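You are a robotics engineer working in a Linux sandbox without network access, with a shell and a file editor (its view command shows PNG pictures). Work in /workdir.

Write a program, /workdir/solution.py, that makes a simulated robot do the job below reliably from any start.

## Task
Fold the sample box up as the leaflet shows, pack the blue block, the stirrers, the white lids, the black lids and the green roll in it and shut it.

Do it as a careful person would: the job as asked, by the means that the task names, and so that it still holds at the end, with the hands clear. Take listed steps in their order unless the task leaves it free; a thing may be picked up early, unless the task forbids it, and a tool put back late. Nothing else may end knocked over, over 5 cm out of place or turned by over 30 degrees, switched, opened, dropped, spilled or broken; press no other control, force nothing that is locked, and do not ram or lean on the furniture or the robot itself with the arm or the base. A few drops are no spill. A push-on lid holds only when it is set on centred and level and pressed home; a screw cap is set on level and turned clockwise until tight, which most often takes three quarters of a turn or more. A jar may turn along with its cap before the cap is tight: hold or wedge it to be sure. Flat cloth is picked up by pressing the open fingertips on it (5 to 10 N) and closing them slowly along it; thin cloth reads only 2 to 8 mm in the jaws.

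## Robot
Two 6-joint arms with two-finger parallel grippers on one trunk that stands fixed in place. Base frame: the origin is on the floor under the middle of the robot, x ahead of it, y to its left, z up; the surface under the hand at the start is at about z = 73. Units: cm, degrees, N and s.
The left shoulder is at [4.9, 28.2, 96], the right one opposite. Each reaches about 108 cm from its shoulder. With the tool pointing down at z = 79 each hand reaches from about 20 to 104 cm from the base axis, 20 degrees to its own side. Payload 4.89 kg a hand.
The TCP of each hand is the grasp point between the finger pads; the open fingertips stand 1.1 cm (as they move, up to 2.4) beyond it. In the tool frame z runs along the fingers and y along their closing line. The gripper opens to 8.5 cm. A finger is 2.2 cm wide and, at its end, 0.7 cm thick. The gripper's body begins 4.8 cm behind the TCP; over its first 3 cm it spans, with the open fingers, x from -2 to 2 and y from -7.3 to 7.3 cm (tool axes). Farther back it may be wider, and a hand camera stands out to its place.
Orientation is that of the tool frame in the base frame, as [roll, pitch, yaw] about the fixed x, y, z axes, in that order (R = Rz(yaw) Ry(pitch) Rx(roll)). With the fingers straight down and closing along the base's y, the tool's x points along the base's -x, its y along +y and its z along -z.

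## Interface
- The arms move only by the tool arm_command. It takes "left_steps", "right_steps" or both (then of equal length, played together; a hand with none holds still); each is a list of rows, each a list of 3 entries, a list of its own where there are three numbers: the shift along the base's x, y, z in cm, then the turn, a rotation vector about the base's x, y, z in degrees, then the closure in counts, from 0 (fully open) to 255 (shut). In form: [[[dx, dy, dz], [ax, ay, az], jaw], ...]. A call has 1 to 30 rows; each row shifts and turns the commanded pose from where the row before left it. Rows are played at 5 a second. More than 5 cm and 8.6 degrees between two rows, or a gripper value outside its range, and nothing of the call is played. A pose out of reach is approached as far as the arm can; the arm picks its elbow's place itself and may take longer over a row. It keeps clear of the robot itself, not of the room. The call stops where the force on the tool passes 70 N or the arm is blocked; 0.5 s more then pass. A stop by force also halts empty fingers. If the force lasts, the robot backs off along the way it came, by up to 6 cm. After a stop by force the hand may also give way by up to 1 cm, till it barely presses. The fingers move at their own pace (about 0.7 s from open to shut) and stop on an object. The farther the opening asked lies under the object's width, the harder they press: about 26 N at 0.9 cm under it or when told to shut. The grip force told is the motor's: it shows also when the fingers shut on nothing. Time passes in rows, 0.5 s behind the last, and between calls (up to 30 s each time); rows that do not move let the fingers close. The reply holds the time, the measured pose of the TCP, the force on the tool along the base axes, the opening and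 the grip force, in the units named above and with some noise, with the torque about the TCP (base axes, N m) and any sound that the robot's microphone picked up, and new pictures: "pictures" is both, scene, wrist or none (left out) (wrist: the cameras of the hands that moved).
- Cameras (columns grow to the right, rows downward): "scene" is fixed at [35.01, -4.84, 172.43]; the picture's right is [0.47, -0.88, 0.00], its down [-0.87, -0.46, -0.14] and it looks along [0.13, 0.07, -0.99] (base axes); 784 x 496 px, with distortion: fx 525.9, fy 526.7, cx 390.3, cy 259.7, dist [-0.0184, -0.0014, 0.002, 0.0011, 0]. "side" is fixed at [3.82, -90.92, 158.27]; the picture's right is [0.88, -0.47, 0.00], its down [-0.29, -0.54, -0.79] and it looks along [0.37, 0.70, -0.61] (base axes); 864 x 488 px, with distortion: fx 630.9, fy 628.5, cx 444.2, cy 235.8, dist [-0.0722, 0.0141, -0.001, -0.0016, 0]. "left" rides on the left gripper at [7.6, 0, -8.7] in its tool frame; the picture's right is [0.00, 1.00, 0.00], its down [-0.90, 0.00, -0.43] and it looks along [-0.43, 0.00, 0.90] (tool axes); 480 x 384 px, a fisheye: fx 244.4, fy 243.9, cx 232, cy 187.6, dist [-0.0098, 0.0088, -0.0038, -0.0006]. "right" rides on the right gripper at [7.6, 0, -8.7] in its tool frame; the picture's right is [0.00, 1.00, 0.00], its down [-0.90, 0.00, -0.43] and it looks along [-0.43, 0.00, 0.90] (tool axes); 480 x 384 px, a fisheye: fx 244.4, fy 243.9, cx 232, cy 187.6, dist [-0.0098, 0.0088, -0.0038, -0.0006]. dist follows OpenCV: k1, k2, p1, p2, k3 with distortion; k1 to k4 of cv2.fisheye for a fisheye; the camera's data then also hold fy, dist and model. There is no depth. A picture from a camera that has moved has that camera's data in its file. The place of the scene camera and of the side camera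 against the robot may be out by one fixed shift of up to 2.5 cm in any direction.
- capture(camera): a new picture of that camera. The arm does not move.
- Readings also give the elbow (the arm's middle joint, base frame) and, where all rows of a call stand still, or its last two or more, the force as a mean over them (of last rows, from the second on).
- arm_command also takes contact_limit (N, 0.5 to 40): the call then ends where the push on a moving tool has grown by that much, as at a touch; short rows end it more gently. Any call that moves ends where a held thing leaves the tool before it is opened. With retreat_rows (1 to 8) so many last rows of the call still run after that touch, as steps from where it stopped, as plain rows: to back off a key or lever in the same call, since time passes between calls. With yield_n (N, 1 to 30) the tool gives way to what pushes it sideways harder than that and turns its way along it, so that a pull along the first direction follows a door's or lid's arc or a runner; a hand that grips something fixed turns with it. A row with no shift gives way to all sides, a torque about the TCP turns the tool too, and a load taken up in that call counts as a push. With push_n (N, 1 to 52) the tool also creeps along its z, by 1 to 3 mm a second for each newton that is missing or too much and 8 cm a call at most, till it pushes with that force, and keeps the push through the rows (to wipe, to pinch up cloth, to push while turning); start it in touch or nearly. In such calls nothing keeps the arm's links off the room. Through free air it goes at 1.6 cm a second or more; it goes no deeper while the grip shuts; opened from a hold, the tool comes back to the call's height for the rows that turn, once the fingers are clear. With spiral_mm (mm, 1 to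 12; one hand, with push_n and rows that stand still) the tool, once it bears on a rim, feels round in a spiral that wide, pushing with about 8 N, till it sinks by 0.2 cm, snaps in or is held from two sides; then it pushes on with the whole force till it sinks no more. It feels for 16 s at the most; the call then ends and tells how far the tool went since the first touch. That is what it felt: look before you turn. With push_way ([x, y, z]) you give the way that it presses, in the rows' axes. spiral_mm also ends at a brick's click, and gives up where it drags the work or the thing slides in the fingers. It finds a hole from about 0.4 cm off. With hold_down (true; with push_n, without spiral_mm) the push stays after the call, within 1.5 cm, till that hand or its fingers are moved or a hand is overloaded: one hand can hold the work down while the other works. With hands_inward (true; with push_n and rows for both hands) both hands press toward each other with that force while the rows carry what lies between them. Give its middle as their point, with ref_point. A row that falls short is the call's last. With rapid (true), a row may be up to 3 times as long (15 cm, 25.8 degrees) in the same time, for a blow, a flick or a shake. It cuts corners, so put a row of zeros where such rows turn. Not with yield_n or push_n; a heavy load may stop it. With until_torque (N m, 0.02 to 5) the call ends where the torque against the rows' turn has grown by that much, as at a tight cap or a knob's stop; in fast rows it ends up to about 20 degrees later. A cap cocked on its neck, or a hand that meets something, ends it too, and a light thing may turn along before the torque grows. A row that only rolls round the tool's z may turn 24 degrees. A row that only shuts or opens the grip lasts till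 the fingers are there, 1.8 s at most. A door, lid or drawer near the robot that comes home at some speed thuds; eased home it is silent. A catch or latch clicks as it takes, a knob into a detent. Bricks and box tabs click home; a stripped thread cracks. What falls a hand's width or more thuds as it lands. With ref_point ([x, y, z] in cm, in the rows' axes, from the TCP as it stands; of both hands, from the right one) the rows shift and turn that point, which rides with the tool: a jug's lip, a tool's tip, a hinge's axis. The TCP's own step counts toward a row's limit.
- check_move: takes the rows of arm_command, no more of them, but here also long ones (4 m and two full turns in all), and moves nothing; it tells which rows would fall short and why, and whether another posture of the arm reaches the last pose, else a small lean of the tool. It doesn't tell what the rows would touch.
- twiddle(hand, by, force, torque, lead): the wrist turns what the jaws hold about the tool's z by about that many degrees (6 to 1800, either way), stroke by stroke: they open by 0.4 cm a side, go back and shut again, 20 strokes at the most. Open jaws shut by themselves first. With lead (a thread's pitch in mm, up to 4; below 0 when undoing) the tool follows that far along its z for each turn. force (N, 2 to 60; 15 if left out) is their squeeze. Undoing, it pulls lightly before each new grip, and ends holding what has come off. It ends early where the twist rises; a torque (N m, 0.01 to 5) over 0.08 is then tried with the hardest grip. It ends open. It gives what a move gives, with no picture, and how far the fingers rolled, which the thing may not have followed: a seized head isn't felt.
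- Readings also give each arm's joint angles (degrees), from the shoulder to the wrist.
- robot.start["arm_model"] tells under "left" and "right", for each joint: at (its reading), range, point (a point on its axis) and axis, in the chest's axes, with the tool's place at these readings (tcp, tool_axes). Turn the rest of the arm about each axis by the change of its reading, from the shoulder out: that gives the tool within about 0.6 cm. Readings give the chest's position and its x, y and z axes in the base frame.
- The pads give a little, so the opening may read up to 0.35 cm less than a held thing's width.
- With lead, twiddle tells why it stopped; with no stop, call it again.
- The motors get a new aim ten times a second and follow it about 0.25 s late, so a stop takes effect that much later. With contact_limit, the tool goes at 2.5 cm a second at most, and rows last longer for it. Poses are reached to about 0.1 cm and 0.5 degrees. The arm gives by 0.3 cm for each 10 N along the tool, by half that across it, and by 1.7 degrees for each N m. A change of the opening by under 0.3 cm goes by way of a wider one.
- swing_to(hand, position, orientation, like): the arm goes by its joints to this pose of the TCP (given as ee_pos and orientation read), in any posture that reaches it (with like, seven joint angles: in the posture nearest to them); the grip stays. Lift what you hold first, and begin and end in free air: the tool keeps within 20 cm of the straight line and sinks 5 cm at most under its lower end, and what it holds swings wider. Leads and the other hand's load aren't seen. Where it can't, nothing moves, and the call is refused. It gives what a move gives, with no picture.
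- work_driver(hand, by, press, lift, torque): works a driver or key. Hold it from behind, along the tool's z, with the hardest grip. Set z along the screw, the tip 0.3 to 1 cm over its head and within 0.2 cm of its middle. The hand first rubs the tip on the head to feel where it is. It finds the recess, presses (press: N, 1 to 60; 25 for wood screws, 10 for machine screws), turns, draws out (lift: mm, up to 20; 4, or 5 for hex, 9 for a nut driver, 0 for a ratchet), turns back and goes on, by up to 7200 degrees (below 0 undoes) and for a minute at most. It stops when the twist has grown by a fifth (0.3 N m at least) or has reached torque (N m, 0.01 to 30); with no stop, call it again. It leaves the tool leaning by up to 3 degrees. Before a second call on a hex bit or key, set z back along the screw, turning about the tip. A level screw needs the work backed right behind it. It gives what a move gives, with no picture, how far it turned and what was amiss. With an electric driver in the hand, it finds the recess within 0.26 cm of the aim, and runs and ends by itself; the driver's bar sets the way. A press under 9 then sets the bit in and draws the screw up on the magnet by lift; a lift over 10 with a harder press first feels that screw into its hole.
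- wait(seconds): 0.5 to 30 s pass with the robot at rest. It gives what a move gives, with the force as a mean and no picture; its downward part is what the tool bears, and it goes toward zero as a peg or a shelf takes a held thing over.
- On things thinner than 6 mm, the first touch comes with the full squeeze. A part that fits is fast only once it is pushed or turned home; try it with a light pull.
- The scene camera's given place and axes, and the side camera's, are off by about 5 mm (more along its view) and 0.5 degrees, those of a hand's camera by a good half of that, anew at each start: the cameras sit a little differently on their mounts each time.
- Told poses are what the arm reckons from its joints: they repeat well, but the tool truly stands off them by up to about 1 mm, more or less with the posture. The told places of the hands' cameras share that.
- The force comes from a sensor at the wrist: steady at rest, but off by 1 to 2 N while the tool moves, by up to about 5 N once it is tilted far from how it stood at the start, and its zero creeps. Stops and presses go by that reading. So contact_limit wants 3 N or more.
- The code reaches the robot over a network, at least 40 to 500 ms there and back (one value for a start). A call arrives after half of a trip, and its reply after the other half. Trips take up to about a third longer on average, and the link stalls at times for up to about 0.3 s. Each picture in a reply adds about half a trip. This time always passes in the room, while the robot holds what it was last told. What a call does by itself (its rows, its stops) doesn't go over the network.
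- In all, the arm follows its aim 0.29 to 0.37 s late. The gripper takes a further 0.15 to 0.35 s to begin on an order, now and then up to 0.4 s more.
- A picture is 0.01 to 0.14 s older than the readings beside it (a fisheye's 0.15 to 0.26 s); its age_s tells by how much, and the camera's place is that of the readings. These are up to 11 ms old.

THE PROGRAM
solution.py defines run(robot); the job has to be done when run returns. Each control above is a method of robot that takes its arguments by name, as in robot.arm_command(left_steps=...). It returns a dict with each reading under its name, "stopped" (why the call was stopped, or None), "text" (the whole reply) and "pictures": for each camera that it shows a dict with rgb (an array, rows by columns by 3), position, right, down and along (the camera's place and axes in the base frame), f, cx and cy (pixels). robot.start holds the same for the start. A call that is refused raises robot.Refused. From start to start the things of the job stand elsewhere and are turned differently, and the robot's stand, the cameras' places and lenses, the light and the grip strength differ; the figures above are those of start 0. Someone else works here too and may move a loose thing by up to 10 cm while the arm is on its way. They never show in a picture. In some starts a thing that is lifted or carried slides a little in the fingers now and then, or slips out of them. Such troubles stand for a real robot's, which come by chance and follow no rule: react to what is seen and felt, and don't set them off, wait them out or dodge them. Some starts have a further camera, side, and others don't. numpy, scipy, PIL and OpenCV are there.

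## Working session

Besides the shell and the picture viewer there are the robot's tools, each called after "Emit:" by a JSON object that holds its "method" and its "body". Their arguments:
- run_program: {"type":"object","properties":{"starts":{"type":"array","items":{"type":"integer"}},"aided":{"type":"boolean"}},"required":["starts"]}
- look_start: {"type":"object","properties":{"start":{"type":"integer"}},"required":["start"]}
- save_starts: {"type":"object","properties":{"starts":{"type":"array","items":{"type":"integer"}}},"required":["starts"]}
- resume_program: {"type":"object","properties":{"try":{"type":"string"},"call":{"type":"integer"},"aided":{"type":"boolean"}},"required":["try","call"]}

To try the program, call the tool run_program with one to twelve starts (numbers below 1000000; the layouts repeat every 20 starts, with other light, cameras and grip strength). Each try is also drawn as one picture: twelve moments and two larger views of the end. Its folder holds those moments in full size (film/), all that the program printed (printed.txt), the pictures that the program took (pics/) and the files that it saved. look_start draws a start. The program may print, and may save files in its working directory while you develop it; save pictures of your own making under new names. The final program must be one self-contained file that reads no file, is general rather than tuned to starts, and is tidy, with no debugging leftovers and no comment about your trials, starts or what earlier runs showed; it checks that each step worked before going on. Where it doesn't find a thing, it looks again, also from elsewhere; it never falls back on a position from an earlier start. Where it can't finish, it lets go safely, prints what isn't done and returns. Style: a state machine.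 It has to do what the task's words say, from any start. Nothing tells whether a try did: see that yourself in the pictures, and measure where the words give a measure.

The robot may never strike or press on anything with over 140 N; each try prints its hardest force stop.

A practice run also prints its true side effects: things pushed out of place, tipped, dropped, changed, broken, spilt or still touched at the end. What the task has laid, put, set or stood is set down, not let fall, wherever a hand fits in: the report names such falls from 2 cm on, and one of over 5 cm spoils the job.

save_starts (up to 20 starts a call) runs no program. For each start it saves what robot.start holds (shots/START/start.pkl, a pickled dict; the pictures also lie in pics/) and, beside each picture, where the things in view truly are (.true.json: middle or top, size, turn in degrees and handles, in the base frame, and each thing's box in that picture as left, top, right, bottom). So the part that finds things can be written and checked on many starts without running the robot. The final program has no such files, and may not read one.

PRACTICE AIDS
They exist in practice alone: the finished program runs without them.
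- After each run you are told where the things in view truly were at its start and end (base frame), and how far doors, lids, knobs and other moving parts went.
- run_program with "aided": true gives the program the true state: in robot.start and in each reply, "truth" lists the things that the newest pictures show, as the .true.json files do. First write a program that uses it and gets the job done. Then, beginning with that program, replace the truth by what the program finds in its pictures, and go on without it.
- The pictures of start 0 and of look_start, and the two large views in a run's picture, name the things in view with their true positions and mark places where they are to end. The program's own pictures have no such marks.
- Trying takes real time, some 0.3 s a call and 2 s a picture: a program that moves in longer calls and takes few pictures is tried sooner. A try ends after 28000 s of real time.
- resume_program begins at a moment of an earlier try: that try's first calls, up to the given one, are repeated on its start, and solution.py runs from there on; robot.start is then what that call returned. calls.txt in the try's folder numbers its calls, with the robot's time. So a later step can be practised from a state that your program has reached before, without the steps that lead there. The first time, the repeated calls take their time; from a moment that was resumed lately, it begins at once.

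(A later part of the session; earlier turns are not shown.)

```bash
cd /workdir && ls dev && wc -l dev/p[0-9]_*.py && cat B L S && cat dev/p1_geom.py dev/p2_arms.py
```

```text
avg.pkl
base.py
base2.py
col.py
dbg.py
e1.py
e10.py
e11.py
e12.py
e2.py
e3.py
e4.py
e5.py
e6.py
e7.py
e8.py
e9.py
lib.py
lib2.py
old
old_fold.py
opt.py
opt2.py
opt3.py
p1_geom.py
p2_arms.py
p3_model.py
p4_view.py
p5_find.py
p6_rig.py
p7_fold.py
p8_pack.py
p9_job.py
show.py
smoke.py
t1.py
t10.py
t11.py
t12.py
t2.py
t3.py
t4.py
t5.py
t6.py
t7.py
t8.py
t9.py
util.py
  129 dev/p1_geom.py
  149 dev/p2_arms.py
  112 dev/p3_model.py
  101 dev/p4_view.py
  190 dev/p5_find.py
  235 dev/p6_rig.py
  222 dev/p7_fold.py
  191 dev/p8_pack.py
  230 dev/p9_job.py
 1559 total
#!/usr/bin/env python3
"""B [try:call ...] [stop=step name]: dev build"""
import sys, glob, base64, py_compile, os, pickle
os.chdir('/workdir')
a = [x.split(':') for x in sys.argv[1:] if not x.startswith(('stop=','+'))]; stop = next((x[5:] for x in sys.argv[1:] if x.startswith('stop=')), None)
blob = base64.b64encode(pickle.dumps([pickle.load(open(glob.glob(f'runs/{r}/state_{int(n):03d}.pkl')[0], 'rb')) for r, n in a])).decode() if a else None
src = ''.join(open(f).read() for f in sorted(glob.glob('dev/p[0-9]_*.py')) + ['dev/dbg.py'] + [f'dev/{x[1:]}.py' for x in sys.argv[1:] if x[0]=='+'])
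open('solution.py', 'w').write(src + f'\ndef run(robot):\n    dev_run(robot, {blob!r}, {stop!r})\n')
py_compile.compile('solution.py', doraise=True); os.system('date')
#!/bin/bash
# L prefix : print printed + log
d=/workdir/runs/$1; echo $d; cat $d/printed.txt | tail -20; cat $d/log.txt
#!/bin/bash
# S run from to : log between calls
d=/workdir/runs/$1
awk -v a=$2 -v b=$3 '{ if (match($0,/^  \[[0-9]+\]/)) n=substr($0,4,RLENGTH-4)+0; if (n>=a && n<=b) print }' $d/log.txt | sed -e 's/ (the readings are from after the stop)//; s/; the commanded pose is now the measured one//; s/ tilt0//; s/ w8.[45][0-9]//g; s/ stops so far: [0-9]*, the hardest at [0-9]* N//; s/the force on the tool changed by as much as was asked.*/TOUCH/; s/ RS=.. LS=.. RFE=90 LFE=90//' | grep -v "${4:-XXXX}" | cut -c1-200
"""Folds the sample box in the leaflet's order, packs the five items and shuts the lid.

The box's frame has its origin under the middle of the box's floor, u toward the lid, v to the left and z up.
Lengths are in cm, angles in degrees and forces in N.
"""
import itertools
import re
from collections import Counter, namedtuple
from enum import Enum, auto

import cv2
import numpy as np
from scipy.spatial.transform import Rotation

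# The robot
TABLE_Z = 73.0
HANDS = ("left", "right")
DOWN = np.diag([-1.0, 1.0, -1.0])
OPEN = 8.5
PAD_HALF = 1.1
PAD_THICK = 0.75
GIVE = 0.034  # how far the arm gives for each N
WRIST_LENGTH = 24.2
WRIST_OFFSET = 12.7
WRIST_CLEAR = 28.8  # the wrist can't come nearer to its arm's column
ROLL_LIMIT = 171.0
HIGH = 16.0  # the fingertips clear the box at this height

# The box's blank
CARD = 0.3
MID = CARD / 2
WALL = 4.72
SIDE_V = 9.64
END_U = 7.64
EAR_U = 7.32
LID_U = END_U + WALL
LID_V = 9.2
FLAP_U = 26.62
FLAP = 3.9
WING = 3.9
FRONT_U = -17.9


def sin(deg):
    return np.sin(np.radians(deg))


def cos(deg):
    return np.cos(np.radians(deg))


def turn(vector):
    return Rotation.from_rotvec(np.radians(vector)).as_matrix()


def rot_x(deg):
    return turn([deg, 0, 0])


def rot_y(deg):
    return turn([0, deg, 0])


def rot_z(deg):
    return turn([0, 0, deg])


def tip_reach(width):
    """How far the fingertips stand beyond the TCP at this opening."""
    return np.sqrt(5.75 ** 2 - (width / 2 - 0.57) ** 2) - 3.3


def jaw_counts(width):
    return int(np.clip(round(255 * (1 - width / OPEN)), 0, 255))


def facing(camera_heading, lean=0.0, lean_heading=None):
    """Fingers down, the camera toward a heading, the wrist leant toward a heading."""
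    heading = camera_heading if lean_heading is None else lean_heading
    return turn(lean * np.array([-sin(heading), cos(heading), 0])) @ rot_z(camera_heading + 180) @ DOWN


def wrap(deg):
    return (deg + 180) % 360 - 180


def block_distance(points, corners):
    """How far the points are from the block that the corners span; below 0 within it."""
    beyond = np.maximum(corners.min(0) - points, points - corners.max(0))
    return np.linalg.norm(np.maximum(beyond, 0), axis=-1) + np.minimum(beyond.max(-1), 0)


def attitude(axes):
    """The tool's axes as [lean about x, lean about y, camera heading]."""
    swing = np.cross([0, 0, -1.0], axes[:, 2])
    size = np.linalg.norm(swing)
    lean = swing / max(size, 1e-9) * np.degrees(np.arctan2(size, -axes[2, 2]))
    camera = turn(-lean) @ axes[:, 0]
    return np.array([lean[0], lean[1], np.degrees(np.arctan2(camera[1], camera[0]))])


def axes_of(angles):
    return turn([angles[0], angles[1], 0]) @ facing(angles[2])


class Way:
    """A waypoint: the place of a point of the fingertips, the tool's axes and the opening."""

    def __init__(self, point, axes, width, step=4.0, offset=(0, 0, 0), rest=0):
        self.axes = axes
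        self.tcp = np.asarray(point, float) - np.asarray(offset, float) - axes[:, 2] * tip_reach(width)
        self.width, self.step, self.rest = width, step, rest


class Frame:
    """A level frame on the table."""

    def __init__(self, x, y, z, yaw):
        self.origin, self.yaw, self.axes = np.array([x, y, z], float), yaw, rot_z(yaw)

    def to_base(self, points):
        return self.origin + np.asarray(points, float) @ self.axes.T

    def to_local(self, points):
        return (np.asarray(points, float) - self.origin) @ self.axes


class Failed(Exception):
    """A move or a look didn't go as it should."""


class Arms:
    """Turns waypoints into rows and keeps track of what the arms were last told."""

    def __init__(self, robot):
        self.robot = robot
        self.reading = robot.start
        self.aim = {hand: self.pose(hand) for hand in HANDS}
        self.width = {hand: self.opening(hand) for hand in HANDS}
        self.column = {hand: np.add(robot.start["chest position"], robot.start["arm_model"][hand]["point"][0])[:2]
                       for hand in HANDS}
        self.heard = ""

    def pose(self, hand):
        axes = Rotation.from_euler("xyz", self.reading[hand + "_orientation"], degrees=True).as_matrix()
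        return np.array(self.reading[hand + "_ee_pos"], float), axes

    def opening(self, hand):
        return min(OPEN, self.reading[hand + "_grip_width"])

    def force(self, hand):
        return np.array(self.reading[hand + "_ft_force"], float)

    def tip(self, hand):
        tcp, axes = self.pose(hand)
        return tcp + axes[:, 2] * tip_reach(self.opening(hand))

    def send(self, rows, **options):
        self.reading = self.robot.arm_command(**{hand + "_steps": r for hand, r in rows.items()}, **options)
        self.heard += self.reading["text"]
        if self.reading["stopped"]:
            self.aim = {hand: self.pose(hand) for hand in HANDS}
        return self.reading["stopped"]

    def wrist(self, hand, tcp, axes):
        """Where the wrist stands, seen from above, from its arm's column."""
        return (tcp - WRIST_LENGTH * axes[:, 2])[:2] - self.column[hand]

    def roll(self, hand, tcp, axes):
        """The last joint's angle in this pose; it can't pass through 180 degrees."""
        wrist = self.wrist(hand, tcp, axes)
        swing = np.degrees(np.arcsin(min(1.0, WRIST_OFFSET / np.linalg.norm(wrist))))
        pan = np.degrees(np.arctan2(wrist[1], wrist[0])) + (swing if hand == "left" else -swing)
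        return wrap(attitude(axes)[2] - pan - 180)

    def eased(self, hand, tcp, axes):
        """The axes, leant away from the arm's column and turned off the last joint's stop where that is needed."""
        wrist = self.wrist(hand, tcp, axes)
        distance = np.linalg.norm(wrist)
        lean = np.degrees(max(0.0, WRIST_CLEAR - distance) / WRIST_LENGTH)
        axes = turn(lean * np.array([-wrist[1], wrist[0], 0]) / distance) @ axes
        roll = self.roll(hand, tcp, axes)
        return rot_z(np.clip(roll, -ROLL_LIMIT, ROLL_LIMIT) - roll) @ axes

    def sample(self, frame, tracks):
        """One pose and opening for each row and hand; the hands' waypoints are reached together."""
        poses = {hand: [] for hand in tracks}
        now = {hand: self.aim[hand] for hand in tracks}
        for k in range(max(map(len, tracks.values()))):
            legs, count, rest = {}, 1, 0
            for hand, track in tracks.items():
                way = track[min(k, len(track) - 1)]
                tcp = frame.to_base(way.tcp)
                axes = self.eased(hand, tcp, frame.axes @ way.axes)
                shift, start = tcp - now[hand][0], attitude(now[hand][1])
                spin = attitude(axes) - start
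                spin[2] = wrap(spin[2])
                if abs(spin[2]) > 30:
                    rolled = self.roll(hand, tcp, axes) - self.roll(hand, *now[hand])
                    spin[2] += 360 * round((rolled - spin[2]) / 360)
                count = max(count, np.linalg.norm(shift) / way.step, np.linalg.norm(spin) / 8.0)
                rest = max(rest, way.rest if k < len(track) else 0)
                legs[hand] = (now[hand][0], start, shift, spin, way.width)
                now[hand] = (tcp, axes)
            count = int(np.ceil(count - 1e-6))
            for hand, (tcp, start, shift, spin, width) in legs.items():
                for part in np.minimum(np.arange(1, count + rest + 1) / count, 1.0):
                    poses[hand].append((tcp + part * shift, axes_of(start + part * spin), width))
        return poses

    def rows_along(self, poses):
        """Rows from the present aim through the poses, with the number of the pose each row heads for."""
        rows, index = {hand: [] for hand in poses}, []
        now = dict(self.aim)
        for k in range(len(next(iter(poses.values())))):
            legs = {}
            for hand, track in poses.items():
                tcp, axes, width = track[k]
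                spin = Rotation.from_matrix(axes @ now[hand][1].T).as_rotvec(degrees=True)
                legs[hand] = (tcp - now[hand][0], spin, width)
                now[hand] = (tcp, axes)
            count = int(max(max(np.linalg.norm(s) / 4.9, np.linalg.norm(w) / 8.5) for s, w, _ in legs.values())) + 1
            for hand, (shift, spin, width) in legs.items():
                rows[hand] += [[(shift / count).tolist(), (spin / count).tolist(), jaw_counts(width)]] * count
            index += [k] * count
        return rows, index

    def move(self, frame, tracks, carrying=False, **options):
        """Plays the waypoints; returns why the move was stopped, or None."""
        poses = self.sample(frame, tracks)
        while next(iter(poses.values())):
            rows, index = self.rows_along(poses)
            count = max(n for n in range(1, min(30, len(index)) + 1) if n == len(index) or index[n] != index[n - 1])
            stopped = self.send({hand: r[:count] for hand, r in rows.items()}, **options)
            done = index[count - 1]
            if stopped:
                row = re.search(r"row (\d+)", stopped)
                done = index[min(int(row.group(1)), count) - 1] if row else done
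            for hand, track in poses.items():
                self.width[hand] = track[done][2]
                if not stopped:
                    short = f"{hand} hand out of reach" in self.reading["text"]
                    self.aim[hand] = self.pose(hand) if short else track[done][:2]
            if stopped and (carrying or "left the tool" not in stopped):
                return stopped
            poses = {hand: track[min(done + 1, len(track) - bool(stopped)):] for hand, track in poses.items()}
        return None

    def reaches(self, frame, hand, ways):
        """Whether the arm can follow these waypoints."""
        poses = self.sample(frame, {hand: ways})[hand]
        rows, now = [], self.aim[hand]
        for tcp, axes, width in poses[::-(len(poses) // 12 + 1)][::-1]:
            spin = Rotation.from_matrix(axes @ now[1].T).as_rotvec(degrees=True)
            rows.append([(tcp - now[0]).tolist(), spin.tolist(), jaw_counts(width)])
            now = (tcp, axes)
        return "fall short" not in self.robot.check_move(**{hand + "_steps": rows})["text"]

    def settle(self, hand):
        """Takes the measured pose of a hand in free air as its aim, if the two have drifted apart."""
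        if np.linalg.norm(self.pose(hand)[0] - self.aim[hand][0]) > 0.12:
            self.aim[hand] = self.pose(hand)

    def capture(self, hand):
        """A picture from a hand that is at rest in free air."""
        self.reading = {**self.reading, **self.robot.capture(camera=hand)}
        self.settle(hand)
        return self.reading["pictures"][hand]

    def press(self, hand, newtons):
        """Presses straight down with one hand and leaves the push on."""
        rows = [[[0, 0, 0], [0, 0, 0], jaw_counts(self.width[hand])]] * 4
        self.send({hand: rows}, push_n=newtons, hold_down=True, push_way=[0, 0, -1])

    def unpress(self, hand):
        """After a kept push the aim lies below the tool by what the arm gives."""
        tcp, axes = self.pose(hand)
        self.aim[hand] = (tcp - [0, 0, GIVE * max(0.0, self.force(hand)[2])], self.aim[hand][1])
```

```bash
cd /workdir && cat dev/p3_model.py dev/p4_view.py
```

```text
def side_name(side):
    return "left" if side > 0 else "right"


def cut_pattern():
    """The blank's panels as name: (parent, a point of the crease, the way out from it, outline)."""
    def both(half):
        return half + [(u, -v) for u, v in reversed(half)]

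    panels = {
        "floor": (None, (0, 0), (1, 0), both([(-END_U, SIDE_V), (END_U, SIDE_V)])),
        "front wall": ("floor", (-END_U, 0), (-1, 0), both([(-12.36, SIDE_V), (-END_U, SIDE_V)])),
        "wall top": ("front wall", (-12.36, 0), (-1, 0), both([(-13.05, LID_V), (-12.36, LID_V)])),
        "inner wall": ("wall top", (-13.05, 0), (-1, 0),
                       both([(-17.6, 3.4), (-17.9, 3.9), (-17.9, 6.7), (-17.6, 7.2), (-17.6, LID_V), (-13.05, LID_V)])),
        "back wall": ("floor", (END_U, 0), (1, 0), both([(END_U, SIDE_V), (LID_U, SIDE_V)])),
        "lid": ("back wall", (LID_U, 0), (1, 0), both([(LID_U, LID_V), (FLAP_U, LID_V)])),
        "flap": ("lid", (FLAP_U, 0), (1, 0), both([(FLAP_U, 8.8), (FLAP_U + FLAP, 7.6)])),
    }
    for side in (1, -1):
        name, top = side_name(side), SIDE_V + WALL
        halves = {
            "side": ("floor", (0, SIDE_V), (0, 1), [(-EAR_U, SIDE_V), (EAR_U, SIDE_V), (EAR_U, top), (-EAR_U, top)]),
            "front ear": (name + " side", (-EAR_U, 0), (-1, 0),
                          [(-EAR_U, 10.0), (-EAR_U, 14.16), (-11.3, 14.16), (-13.36, 13.1), (-13.36, 10.0)]),
            "back ear": (name + " side", (EAR_U, 0), (1, 0),
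                         [(EAR_U, 10.0), (EAR_U, 14.16), (10.8, 14.16), (12.76, 13.1), (12.76, 10.0)]),
            "wing": ("lid", (0, LID_V), (0, 1),
                     [(13.0, LID_V), (26.0, LID_V), (24.5, LID_V + WING), (17.2, LID_V + WING), (14.5, 11.55), (13.4, 10.3)]),
        }
        for part, (parent, crease, out, outline) in halves.items():
            mirror = np.array([1, side])
            panels[f"{name} {part}"] = (parent, crease * mirror, out * mirror, outline * mirror)
    return panels


def rim_of(outline):
    """Points along a flat panel's rim, and the way out of the panel at each."""
    corners = np.array([[u, v, MID] for u, v in outline])
    rim, out = [], []
    for a, b in zip(corners, np.roll(corners, -1, 0)):
        count = max(1, round(np.linalg.norm(b - a) / 0.6))
        rim += [a + (b - a) * k / count for k in range(count)]
        normal = np.cross(b - a, [0, 0, 1]) / np.linalg.norm(b - a)
        out += [normal * np.sign(normal @ (a - corners.mean(0)))] * count
    return np.array(rim), np.array(out)


PANELS = cut_pattern()
RIMS = {name: rim_of(outline) for name, (_, _, _, outline) in PANELS.items()}
Panel = namedtuple("Panel", "rim out normal")


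def folded(angles):
    """The panels in the box's frame, with the creases bent by these angles."""
    places, panels = {None: (np.eye(3), np.zeros(3))}, {}
    for name, (parent, crease, (out_u, out_v), _) in PANELS.items():
        bend, pivot = turn(angles.get(name, 0.0) * np.array([out_v, -out_u, 0])), np.array([*crease, MID])
        axes, shift = places[parent]
        axes, shift = places[name] = (axes @ bend, shift + axes @ (pivot - bend @ pivot))
        rim, out = RIMS[name]
        panels[name] = Panel(rim @ axes.T + shift, out @ axes.T, axes[:, 2])
    return panels


class Item:
    """A thing to pack, round or oblong along its own x.

    Its marks are (colour, from, to) along or out from its middle, the outermost first; it is known by a match of `sure`.
    Its slot is its place (u, v, turn) on the box's floor, which leaves room for the fingers.
    """

    def __init__(self, name, size, marks, sure, slot):
        self.name, self.sure, self.slot = name, sure, np.array(slot, float)
        self.length, self.width, self.height = size
        self.round = self.length == self.width
        self.marks = [(colour, self.patch(near, far)) for colour, near, far in marks]
        self.pose = None

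    def patch(self, near, far):
        if self.round:
            flat = [(r * cos(a), r * sin(a)) for r in (near, far) for a in np.arange(0, 360, 30) + 40 * r]
        else:
            flat = [(sign * u, v * self.width)
                    for sign in (1, -1) for u in np.linspace(near, far, 4) for v in (-0.36, 0, 0.36)]
        return np.c_[flat, np.full(len(flat), self.height)]

    def outline(self, margin=0.0, z=0.0):
        """Points round the item and the way out at each."""
        if self.round:
            out = np.array([[cos(a), sin(a), 0] for a in range(0, 360, 10)])
            return out * (self.width / 2 + margin) + [0, 0, z], out
        half = np.array([self.length / 2, self.width / 2, 0])
        out = np.repeat([[1, 0, 0], [0, 1, 0], [-1, 0, 0], [0, -1, 0]], 9, 0)
        along = np.tile(np.linspace(-0.9, 0.9, 9), 4)[:, None] * np.cross([0, 0, 1], out)
        return (out + along) * half + margin * out + [0, 0, z], out

    def distance(self, points):
        """How far points in the item's own frame are from it, seen from above; below 0 within it."""
        if self.round:
            return np.linalg.norm(points[..., :2], axis=-1) - self.width / 2
        return block_distance(points[..., :2], np.array([[-self.length, -self.width], [self.length, self.width]]) / 2)


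def packing_list():
    return [Item("blue block", (6.5, 4.0, 1.6), [("blue", 0.5, 2.9)], 0.8, (-2.1, -0.6, 17)),
            Item("stirrers", (9.0, 2.3, 1.7), [("sticks", 2.3, 4.1), ("yellow", 0.3, 1.2)], 0.6, (-1.5, 4.9, 35)),
            Item("white lids", (5.4, 5.4, 1.7), [("white", 2.15, 2.35), ("white", 0.7, 1.5)], 0.85, (-0.7, -5.7, 111)),
            Item("black lids", (5.4, 5.4, 1.7), [("black", 2.15, 2.35), ("black", 0.7, 1.5)], 0.85, (3.8, 3.2, 165)),
            Item("green roll", (4.5, 4.5, 1.7), [("green", 1.9, 2.05), ("white", 0.9, 1.2)], 0.8, (4.3, -3.4, 7))]


def ramp(value, low, high):
    return np.clip((value - low) / (high - low), 0, 1)


def tones(rgb):
    """Warmth, greenness and lightness; the first two don't change with shade."""
    red, green, blue = np.moveaxis(np.log(rgb + 4), -1, 0)
    return np.stack([red - blue, green - (red + blue) / 2, (red + green + blue) / 3], -1)


def gripper_blocks(width):
    """Blocks that wrap the gripper, in its tool frame."""
    tip, half = tip_reach(width), width / 2
    spans = [((-1.3, 1.3), (half - 0.2, half + 1.1), (tip - 4, tip + 0.2)),
             ((-1.6, 1.6), (half - 0.2, half + 3.3), (tip - 6, tip - 2.6)),
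             ((-2.2, 2.2), (min(half, 1.0) - 1, 7.4), (-7.5, tip - 5.2))]
    return [np.array(list(itertools.product(*span))) * [1, sign, 1] for span in spans for sign in (1, -1)]


class View:
    """A hand camera's picture. The mount is the camera's own small shift and turn from its told place."""

    def __init__(self, name, picture, mount, grippers=()):
        self.name, self.picture, self.mount = name, picture, mount
        self.axes = np.array([picture["right"], picture["down"], picture["along"]], float).T
        self.position = np.array(picture["position"], float)
        self.rgb = cv2.GaussianBlur(picture["rgb"].astype(np.float32), (0, 0), 0.6)
        self.tones = tones(cv2.GaussianBlur(self.rgb, (0, 0), 0.7))
        self.clear = np.ones(self.rgb.shape[:2], np.float32)
        rows, columns = np.indices(self.clear.shape)
        self.clear[np.hypot(columns - picture["cx"], rows - picture["cy"]) > picture["f"]] = 0
        for tcp, axes, width in grippers:
            for block in gripper_blocks(width):
                self.hide(tcp + block @ axes.T)

    def hide(self, corners):
        edges = np.concatenate([np.linspace(a, b, 4) for a, b in itertools.combinations(corners, 2)])
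        edges = edges[(edges - self.position) @ self.axes[:, 2] > 0.5]
        if len(edges) > 2:
            cv2.fillConvexPoly(self.clear, cv2.convexHull(self.project(edges).round().astype(np.int32)), 0)

    def project(self, points, mount=None):
        mount, p = self.mount if mount is None else mount, self.picture
        x, y, z = np.moveaxis(((points - self.position) @ self.axes - mount[:3]) @ turn(mount[3:]), -1, 0)
        r = np.hypot(x, y) + 1e-9
        angle = np.minimum(np.arctan2(r, z), 1.5)
        scale = angle * np.polyval([*p["dist"][::-1], 1], angle ** 2) / r
        return np.stack([p["f"] * x * scale + p["cx"], p["fy"] * y * scale + p["cy"]], -1)

    @staticmethod
    def read(image, pixels):
        """The image at these pixels, and 0 outside it."""
        flat = pixels.reshape(-1, 2).astype(np.float32)
        padded = np.vstack([flat, np.zeros((1024 - len(flat) % 1024, 2), np.float32)]).reshape(-1, 1024, 2)
        values = cv2.remap(image, padded, None, cv2.INTER_LINEAR)
        return values.reshape(-1, *image.shape[2:])[:len(flat)].reshape(pixels.shape[:-1] + image.shape[2:])

    def table_tone(self):
        """The table's warmth and greenness: it is the less green of the two warm things that fill the work area."""
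        grid = np.array(list(itertools.product(range(24, 72), range(-24, 25), [TABLE_Z])))
        pixels = self.project(grid)
        seen = self.read(self.tones, pixels)[self.read(self.clear, pixels) > 0.99]
        seen = seen[(seen[:, 0] > np.percentile(seen[:, 0], 80) - 0.2) & (seen[:, 2] > 3.2)]
        low, high = np.percentile(seen[:, 1], [8, 92])
        return np.median(seen[seen[:, 1] <= max((low + high) / 2, low + 0.03)], 0)[:2]

    def classify(self, table_tone):
        """Maps, from 0 to 1, of how much each pixel looks like table, card and the items' colours."""
        warm, green = self.tones[..., 0] - table_tone[0], self.tones[..., 1] - table_tone[1]
        wood = ramp(abs(warm - 0.05), 0.3, 0.2) * ramp(abs(green), 0.05, 0.025)
        lit = (wood > 0.8) & (self.clear > 0) & (self.tones[..., 2] > 3.2)
        light = self.tones[..., 2] - (np.median(self.tones[..., 2][lit]) if lit.sum() > 500 else 4.4)
        grey = ramp(warm, -0.16, -0.26) * ramp(warm, -0.7, -0.55) * ramp(green, 0.1, 0.06)
        shade = tones(self.rgb)[..., 2]
        stripes = cv2.GaussianBlur(abs(shade - cv2.GaussianBlur(shade, (0, 0), 2.5)), (0, 0), 2.0)
        cream = ramp(green, 0.015, 0.04) * ramp(warm, -0.42, -0.3) * ramp(light, -0.9, -0.5)
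        maps = {
            "table": wood * ramp(light, -1.1, -0.8) * ramp(light, 0.65, 0.45),
            "card": ramp(green, 0.025, 0.055) * ramp(green, 0.24, 0.17) * ramp(warm, -0.27, -0.17) * ramp(light, -1.7, -1.3),
            "sticks": cv2.GaussianBlur(cream, (0, 0), 1.0) * ramp(stripes, 0.015, 0.035),
            "blue": ramp(warm, -0.48, -0.62) * ramp(green, 0.14, 0.08) * ramp(light, -1.3, -1.0),
            "white": grey * ramp(light, 0.25, 0.5),
            "black": np.maximum(grey * ramp(light, 0.72, 0.52), ramp(light, -0.8, -1.1)),
            "green": ramp(green, 0.07, 0.15) * ramp(warm, -0.1, -0.25),
            "yellow": ramp(green, 0.14, 0.22) * ramp(warm, 0.15, 0.35),
        }
        maps["ground"] = np.maximum(maps["table"], maps["card"])
        self.maps = {key: value.astype(np.float32) for key, value in maps.items()}
        return self

    def vote(self, colour, points):
        """1 where the points have that colour, -1 where they have another, 0 where they aren't seen."""
        return self.read((2 * self.maps[colour] - 1) * self.clear, self.project(points))

    def mask_of(self, outlines):
        mask = np.zeros_like(self.clear)
        for outline in outlines:
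            cv2.fillPoly(mask, [(16 * self.project(outline)).round().astype(np.int32)], 1, shift=4)
        return mask
```

```bash
cd /workdir && cat dev/p5_find.py dev/p6_rig.py
```

```text
MOUNT_SPREAD = np.array([0.25, 0.25, 0.4, 0.3, 0.3, 0.3])
LOOSE = np.array([2.0, 2.0, 5.0])
TIGHT = np.array([0.05, 0.05, 0.15])
CREASE_SPREAD = 2.0
Fit = namedtuple("Fit", "pose angles share")


def placed(points, poses):
    """Points of a thing on the table at each of the poses (x, y, yaw)."""
    poses = np.asarray(poses, float)[..., None, :]
    c, s = cos(poses[..., 2]), sin(poses[..., 2])
    u, v, z = np.asarray(points, float).T
    x, y = poses[..., 0] + c * u - s * v, poses[..., 1] + s * u + c * v
    return np.stack([x, y, np.broadcast_to(z + TABLE_Z, x.shape)], -1)


def pose_grid(middle, shift, step, spin, spin_step):
    shifts, spins = np.arange(-shift, shift + 1e-6, step), np.arange(-spin, spin + 1e-6, spin_step)
    return np.asarray(middle) + np.array(list(itertools.product(shifts, shifts, spins)))


def best_pose(score, around, shift, step, spin, spin_step):
    """Searches a grid of poses, then finer grids round the best of them."""
    poses = pose_grid(around, shift, step, spin, spin_step)
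    for keep in (8, 1):
        scores = np.concatenate([score(part) for part in np.array_split(poses, len(poses) // 2000 + 1)])
        step, spin_step = step / 3, spin_step / 3
        poses = np.vstack([pose_grid(pose, 2 * step, step, 2 * spin_step * bool(spin), spin_step)
                           for pose in poses[np.argsort(-scores)[:keep]]])
    scores = score(poses)
    return poses[scores.argmax()], scores.max()


def search_box(views, angles, around, shift, spin):
    """The pose at which card is seen on the box and none round it."""
    panels = folded(angles).values()
    on = np.vstack([panel.rim.mean(0) + part * (panel.rim[::every] - panel.rim.mean(0))
                    for panel in panels for part, every in ((0.8, 8), (0.4, 18))])
    ring = np.vstack([panel.rim + 1.5 * way for panel in panels
                      for way in (panel.out, panel.normal, -panel.normal)])[::5] * [1, 1, 0]
    rings = []
    for view in views:
        covered = cv2.dilate(view.mask_of(placed(panel.rim, around) for panel in panels), np.ones((5, 5)))
        rings.append(ring[view.read(covered, view.project(placed(ring, around))) == 0])

    def score(poses):
        return sum(view.vote("card", placed(on, poses)).mean(-1) - view.vote("card", placed(off, poses)).mean(-1)
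                   for view, off in zip(views, rings))

    return best_pose(score, around, shift, 3.0, spin, 10.0)[0]


def rim_points(angles):
    """The points of all panels' rims in one array, with the way along the rim and the panel's normal at each."""
    return np.hstack([[(rim + np.roll(rim, -1, 0)) / 2, np.cross(normal, out), np.broadcast_to(normal, rim.shape)]
                      for rim, out, normal in folded(angles).values()])


def outline_points(view, angles, pose):
    """Which rim points the view should show against the table, their offsets to the card's face and their ways out."""
    mask = view.mask_of(placed(panel.rim, pose) for panel in folded(angles).values())
    mask = cv2.morphologyEx(mask, cv2.MORPH_CLOSE, np.ones((7, 7)))
    camera = Frame(*pose[:2], TABLE_Z, pose[2]).to_local(view.position)
    rim, along, normal = rim_points(angles)
    offsets = MID * normal * np.sign(((camera - rim) * normal).sum(1, keepdims=True))
    pixels = view.project(placed(rim + offsets, pose))
    along = view.project(placed(rim + offsets + 0.1 * along, pose)) - pixels
    length = np.linalg.norm(along, axis=1, keepdims=True)
    out = along[:, ::-1] * [1, -1] / (length + 1e-9)
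    out[view.read(mask, pixels + 4 * out) > 0.5] *= -1
    inner, near, far = (view.read(mask, pixels + k * out) for k in (-4, 2, 6))
    free = (inner > 0.5) & (near < 0.5) & (far < 0.5) & (length[:, 0] > 0.15)
    free &= np.min([view.read(view.clear, pixels + k * out) for k in (-6, 0, 6)], 0) > 0.99
    return np.flatnonzero(free), offsets[free], out[free]


def find_edges(view, pixels, normals, reach, inside):
    """The pixels, within reach along the normals, at which a thing ends, and whether such an end was seen."""
    steps = np.arange(-reach - 5, reach + 5.1, 0.5)
    lines = pixels[:, None] + steps[:, None] * normals[:, None]
    lines = lines[:, :, None] + np.array([-1.5, 0, 1.5])[:, None] * (normals[:, ::-1] * [1, -1])[:, None, None]
    rgb, thing = view.read(view.rgb, lines).mean(2), view.read(inside, lines).mean(2)
    index = np.arange(10, len(steps) - 10)

    def mean(profile, offsets):
        return np.mean([profile[:, index + k] for k in offsets], 0)

    ends = ramp(mean(thing, range(-9, -2)) - mean(thing, range(3, 10)), 0.2, 0.7)
    step = np.linalg.norm(mean(rgb, (-1, -2, -3)) - mean(rgb, (1, 2, 3)), axis=-1) * ends
    best, rows = np.clip(step.argmax(1), 1, len(index) - 2), np.arange(len(pixels))
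    before, peak, after = (step[rows, best + k] for k in (-1, 0, 1))
    fine = np.clip((after - before) / (4 * peak - 2 * before - 2 * after + 1e-6), -0.5, 0.5)
    edges = pixels + (steps[index[best]] + 0.5 * fine)[:, None] * normals
    return edges, (peak > 5) & (peak >= np.maximum(before, after))


def settle_fit(misses, start, spread):
    """Least squares that pays little heed to large misses (pixels); the values keep near 0 by their spread."""
    values = np.array(start, float)
    for tolerance in (4.0, 2.0, 1.0, 1.0):
        miss = misses(values)
        slopes = np.array([(misses(values + 1e-3 * unit) - miss) / 1e-3 for unit in np.eye(len(values))]).T
        weights = 1 / (1 + (miss / tolerance) ** 2) ** 2
        normal = slopes.T @ (weights[:, None] * slopes) + np.diag(1 / spread ** 2)
        values -= np.linalg.solve(normal, slopes.T @ (weights * miss) + values / spread ** 2)
    return values


def fit_box(views, angles, pose, spread, calibrate=False):
    """Fits the box's outline to the views, by its pose and the creases that are neither flat nor locked."""
    loose = [name for name, angle in angles.items() if angle not in (0, 90)]
    mounts = {view.name: view.mount for view in views} if calibrate else {}
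    spread = np.concatenate([spread, [CREASE_SPREAD] * len(loose)] + [MOUNT_SPREAD] * len(mounts))
    values = np.concatenate([np.zeros(3 + len(loose)), *mounts.values()])

    def shape(values):
        return {**angles, **{name: angles[name] + change for name, change in zip(loose, values[3:])}}

    def misses(values):
        points = placed(rim_points(shape(values))[0], pose + values[:3])
        trial = dict(zip(mounts, values[3 + len(loose):].reshape(-1, 6)))
        return np.concatenate([((view.project(points[index] + offsets, trial.get(view.name)) - edges) * normals).sum(1)
                               for view, index, offsets, normals, edges in marks])

    for reach in (10, 5, 3):
        marks, wanted, now = [], 0, pose + values[:3]
        points = placed(rim_points(shape(values))[0], now)
        for view in views:
            index, offsets, normals = outline_points(view, shape(values), now)
            offsets = offsets @ rot_z(now[2]).T
            edges, seen = find_edges(view, view.project(points[index] + offsets), normals, reach, view.maps["card"])
            marks.append((view, index[seen], offsets[seen], normals[seen], edges[seen]))
            wanted += len(index)
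        values = settle_fit(misses, values, spread)
        for mount, value in zip(mounts.values(), values[3 + len(loose):].reshape(-1, 6)):
            mount[:] = value
    return Fit(pose + values[:3], shape(values), np.sum(abs(misses(values)) < 2.0) / max(wanted, 20))


def crease_range(views, angles, pose, name):
    """The least and the greatest angle of a crease at which the box covers the card that is seen."""
    trials = np.arange(-40 if name.endswith("ear") else 0, 121, 2)
    scores = np.zeros(len(trials))
    votes = [(2 * view.maps["card"] - 1) * view.clear for view in views]
    for k, angle in enumerate(trials):
        rims = [placed(panel.rim, pose) for panel in folded({**angles, name: angle}).values()]
        scores[k] = sum((view.mask_of(rims) * vote).sum() for view, vote in zip(views, votes))
    likely = trials[scores >= scores.max() - 25 - 0.04 * np.ptp(scores)]
    return likely.min(), likely.max()


def search_item(view, item, around, shift, level, taken):
    """The likeliest pose of an item at this level, away from the places taken, and how well it matches, up to 1."""
    ring = item.outline(0.9, level + item.height / 2)[0][::2]

    def score(poses):
        marks = [view.vote(colour, placed(points + [0, 0, level], poses)).mean(-1) for colour, points in item.marks]
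        beside = placed(ring, poses)
        ends = np.minimum(1, 0.4 - view.vote(item.marks[0][0], beside).mean(-1))
        stands = np.minimum(1, 0.6 + view.vote("ground", beside).mean(-1))
        crowded = sum(np.linalg.norm(poses[:, :2] - place, axis=1) < 2.0 for place in taken)
        return (np.min([*marks, ends, stands], 0) + np.mean([*marks, ends, stands], 0)) / 2 - crowded

    return best_pose(score, (*around[:2], 0), shift, 0.9, 0 if item.round else 90, 30.0)


def fit_item(view, item, pose, level):
    """Fits the item's pose to its outline: that of its foot on the camera's side and that of its top elsewhere."""
    pose, values, (points, out) = np.array(pose, float), np.zeros(3), item.outline(0.0, level)
    inside = np.max([1 - view.maps["ground"]] + [view.maps[colour] for colour, _ in item.marks], 0)
    far = ((view.position - placed(points, pose)) * (placed(points + out, pose) - placed(points, pose))).sum(1) < 0
    rim = points + np.outer(far, [0, 0, item.height])

    def pixels_of(points, values):
        return view.project(placed(points, pose + values))

    def misses(values):
        return ((pixels_of(rim, values) - edges) * normals).sum(1)[seen]

    for reach in (7, 3):
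        pixels = pixels_of(rim, values)
        along = pixels_of(rim + 0.1 * np.cross([0, 0, 1], out), values) - pixels
        normals = along[:, ::-1] * [1, -1] / np.linalg.norm(along, axis=1, keepdims=True)
        normals *= np.sign(((pixels_of(rim + 0.1 * out, values) - pixels) * normals).sum(1))[:, None]
        edges, seen = find_edges(view, pixels, normals, reach, inside)
        seen &= view.read(view.clear, pixels + 4 * normals) > 0.99
        values = settle_fit(misses, values, np.array([0.2, 0.2, 0.01 if item.round else 5.0]))
    return pose + values


WORK_AREA = (50.0, 0.0, 0.0)
TRAY_VIEW, LID_VIEW = 5.0, 20.0  # the u from which the hands look
SURE_SHARE = 0.5  # so much of the box's outline has to be seen


class Scene:
    """What the hand cameras have shown: the box's pose and creases, and the items' poses."""

    def __init__(self, arms):
        self.arms = arms
        self.mounts = {hand: np.zeros(6) for hand in HANDS}
        self.table_tones = {}
        self.views, self.wide_views = [], []
        self.pose, self.level, self.angles = None, TABLE_Z, {}
        self.items = packing_list()

    @property
    def box(self):
        return Frame(*self.pose[:2], self.level, self.pose[2])

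    def take(self, hands=HANDS):
        grippers = [(*self.arms.pose(hand), self.arms.opening(hand)) for hand in HANDS]
        self.views = []
        for hand in hands:
            view = View(hand, self.arms.capture(hand), self.mounts[hand], grippers)
            if hand not in self.table_tones:
                self.table_tones[hand] = view.table_tone()
            self.views.append(view.classify(self.table_tones[hand]))

    def find_box(self, shapes):
        """Searches for the box in each of its possible shapes; returns whether it was found."""
        where = (WORK_AREA, 24, 180) if self.pose is None else (self.pose, 12, 40)
        fits = [fit_box(self.views, angles, search_box(self.views, angles, *where), LOOSE) for angles in shapes]
        fit = max(fits, key=lambda one: one.share)
        if fit.share >= SURE_SHARE:
            self.pose = fit.pose
        return fit.share >= SURE_SHARE

    def best_fit(self, shapes):
        return max((fit_box(self.views, angles, self.pose, TIGHT) for angles in shapes), key=lambda fit: fit.share)

    def follow_box(self, shapes):
        """Updates the box's pose from the newest views; returns how far it has moved."""
        before, fit = self.pose, self.best_fit(shapes)
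        if fit.share >= SURE_SHARE:
            self.pose = fit.pose
        elif not self.find_box(shapes):
            raise Failed("the box is out of sight")
        return np.linalg.norm((self.pose - before) * [1, 1, 0.2])

    def read_creases(self, angles, names):
        """Takes over the angles, with the named creases as near to them as the views allow."""
        for name in names:
            angles = {**angles, name: np.clip(angles.get(name, 0), *crease_range(self.views, angles, self.pose, name))}
        fitted = self.best_fit([angles]).angles
        self.angles = {**angles, **{name: fitted[name] for name in names}}

    def level_at(self, place):
        u, v, _ = self.box.to_local([*place[:2], 0])
        return CARD if abs(u) < END_U and abs(v) < SIDE_V else 0.0

    def others(self, item):
        return [other for other in self.items if other is not item and other.pose is not None]

    def spot(self, item, around, shift):
        """Looks for an item round a place and takes over its pose; returns whether it was seen."""
        taken = [other.pose[:2] for other in self.others(item) if other.width == item.width]
        found = [(*search_item(view, item, around, shift, self.level_at(around), taken), view) for view in self.views]
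        pose, match, view = max(found, key=lambda one: one[1] - 0.005 * np.linalg.norm(one[2].position[:2] - one[0][:2]))
        seen = match >= item.sure - (0.15 if shift < 4 else 0.0)
        if seen:
            item.pose = fit_item(view, item, pose, self.level_at(pose))
        return seen

    def follow_item(self, item, shift=12):
        if item.pose is not None and (self.spot(item, item.pose, 1.8) or self.spot(item, item.pose, shift)):
            return True
        return item.pose is None and self.spot(item, WORK_AREA, 42)

    def spot_inside(self, item):
        there = item.pose is not None and self.level_at(item.pose) and self.spot(item, item.pose, 1.8)
        return there or self.spot(item, self.pose, 8)

    def local_outline(self, item, margin=0.0):
        """The u and v of points round the item."""
        return self.box.to_local(placed(item.outline(margin)[0], item.pose)).T[:2]

    def bare(self, points, views):
        """Whether one of the views shows nothing but table or card at each of the points."""
        return np.max([view.vote("ground", points) for view in views], 0) > 0.2

    def obstacles(self, item):
        """Points on the box's raised panels and on the other items."""
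        points = [placed(panel.rim[panel.rim[:, 2] > 0.8], self.pose) for panel in folded(self.angles).values()]
        points += [placed(other.outline(0.0, other.height)[0], other.pose) for other in self.others(item)]
        return np.vstack(points + [[0, 0, 0]])


class Rig:
    """Both hands, moved in the box's frame. A hand goes by its side of the box: +1 is the left, seen from the front."""

    def __init__(self, robot):
        self.arms = Arms(robot)
        self.scene = Scene(self.arms)
        self.holder = None
        self.felt_table = False

    @property
    def toward_robot(self):
        """The heading along the box that points toward the robot."""
        return 180 if cos(self.scene.pose[2]) > 0 else 0

    @property
    def front_side(self):
        """The side of the hand that is nearer to the box's front; the other one works at the lid."""
        _, y, yaw = self.scene.pose
        leftward = FRONT_U * sin(yaw) - 0.4 * y * (cos(yaw) > 0)
        return 1 if leftward * cos(yaw) > 0 else -1

    def hand(self, side):
        return "left" if side * cos(self.scene.pose[2]) > 0 else "right"

    def tip(self, side):
        return self.scene.box.to_local(self.arms.tip(self.hand(side)))

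    def felt(self, side):
        return self.arms.force(self.hand(side)) @ self.scene.box.axes

    def play(self, frame, tracks, **options):
        """Moves the named hands. Only a touch that was asked for may end the move early."""
        if self.holder in tracks:
            self.arms.unpress(self.holder)
            self.holder = None
        stopped = self.arms.move(frame, tracks, **options)
        if stopped and ("contact_limit" not in options or "left the tool" in stopped):
            raise Failed(stopped)

    def move(self, tracks, **options):
        self.play(self.scene.box, {self.hand(side): ways for side, ways in tracks.items()}, **options)

    def go(self, side, *ways, **options):
        self.move({side: list(ways)}, **options)

    def press(self, side, newtons):
        self.arms.settle(self.hand(side))
        self.arms.press(self.hand(side), newtons)
        self.holder = self.hand(side)

    def above(self, hand, frame, height=HIGH, widen=0.0):
        """The waypoint straight above a hand."""
        x, y, z = frame.to_local(self.arms.tip(hand))
        width = min(OPEN, self.arms.width[hand] + widen)
        return Way([x, y, max(z, height)], frame.axes.T @ self.arms.aim[hand][1], width, 3.0)

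    def rise(self, side, height=HIGH):
        return self.above(self.hand(side), self.scene.box, height)

    def withdraw(self):
        """Loosens both grips and lifts both hands straight up."""
        table = Frame(0, 0, TABLE_Z, 0)
        for hand in HANDS:
            loose = self.above(hand, table, 0.0, widen=3.0)
            loose.rest = 4
            self.play(table, {hand: [loose, self.above(hand, table, widen=3.0)]})

    def overlook(self, x=50.0, y=19.0, look=True):
        """Takes both hands high over the work area."""
        table = Frame(0, 0, TABLE_Z, 0)
        self.play(table, {hand: [self.above(hand, table), Way([x, y * side, 34], facing(90 * side), OPEN, 4.8, rest=2)]
                          for hand, side in zip(HANDS, (1, -1))})
        if look:
            self.scene.take()
            self.scene.wide_views = self.scene.views

    def look(self, u=TRAY_VIEW, v=7.5, heading=None):
        """Takes a picture with each hand from above its side of the box."""
        self.move({side: [self.rise(side), Way([u, v * side, HIGH], facing(90 * side if heading is None else heading),
                                               OPEN, 4.8, rest=2)] for side in (1, -1)})
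        self.scene.take()

    def park(self, side):
        self.go(side, self.rise(side), Way([0, 26 * side, HIGH + 3], facing(90 * side), OPEN, 4.8))

    def look_inside(self, side):
        """Takes a picture from close above the box's floor."""
        u, axes = 0.3 - 5 * cos(self.toward_robot), facing(self.toward_robot)
        self.park(-side)
        self.go(side, self.rise(side), Way([u, 0, HIGH], axes, OPEN, 4.8), Way([u, 0, 10], axes, OPEN, rest=2))
        self.scene.take([self.hand(side)])

    def confirm_box(self, side):
        """Looks with one hand whether the box still is where the other has taken hold of it."""
        self.scene.take([self.hand(side)])
        if self.scene.follow_box([self.scene.angles]) > 0.7:
            raise Failed("the box has moved")

    def pin(self, side, path, axes, newtons, worker):
        """One open hand comes down a path and presses on the box; the other goes above its work."""
        ways = [Way([u, v * side, z], axes, OPEN) for u, v, z in [(*path[0][:2], HIGH), *path]]
        self.move({side: ways[:2], -side: [worker]})
        self.go(side, *ways[2:], contact_limit=15)
        if self.tip(side)[2] > 1.6:
            raise Failed("something lies under the holding hand")
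        self.press(side, newtons)
        if not self.felt_table:
            self.scene.level += self.tip(side)[2] - 0.38
            self.felt_table = True

    def hold_floor(self, side, u, v, worker, newtons=26, axes=None):
        axes = facing(90 * side, 10) if axes is None else axes
        self.pin(side, [(u, v, 5.5), (u, v, CARD + 0.4)], axes, newtons, worker)
        self.confirm_box(-side)

    def hold_lid(self, side, worker):
        """Presses the lid flat with one finger and the floor with the other."""
        path = [(END_U + 8.3 * cos(a) - 4.6, 2.0, CARD + 0.3 + 8.3 * sin(a)) for a in (42, 28, 14, 0)]
        self.pin(side, path, facing(90 * side, 10), 45, worker)
        self.scene.angles = {**self.scene.angles, "back wall": 2, "lid": 0}
        self.confirm_box(-side)

    def hold_side(self, side, worker):
        """One hand pinches a side wall from above; the other goes above its work. Returns the pinch's waypoint."""
        def astride(z, width, step=4.0, rest=0):
            return Way([-2.5, SIDE_V * side, z], facing(self.toward_robot), width, step, rest=rest)

        self.move({side: [astride(HIGH, OPEN), astride(6.5, 3.5)], -side: [worker]})
        self.go(side, astride(3.0, 3.5), contact_limit=8)
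        if self.tip(side)[2] > 3.6:
            raise Failed("the holding hand met something")
        pinch = astride(3.0, 0, 0.8, rest=4)
        self.go(side, pinch)
        self.confirm_box(-side)
        return pinch
```

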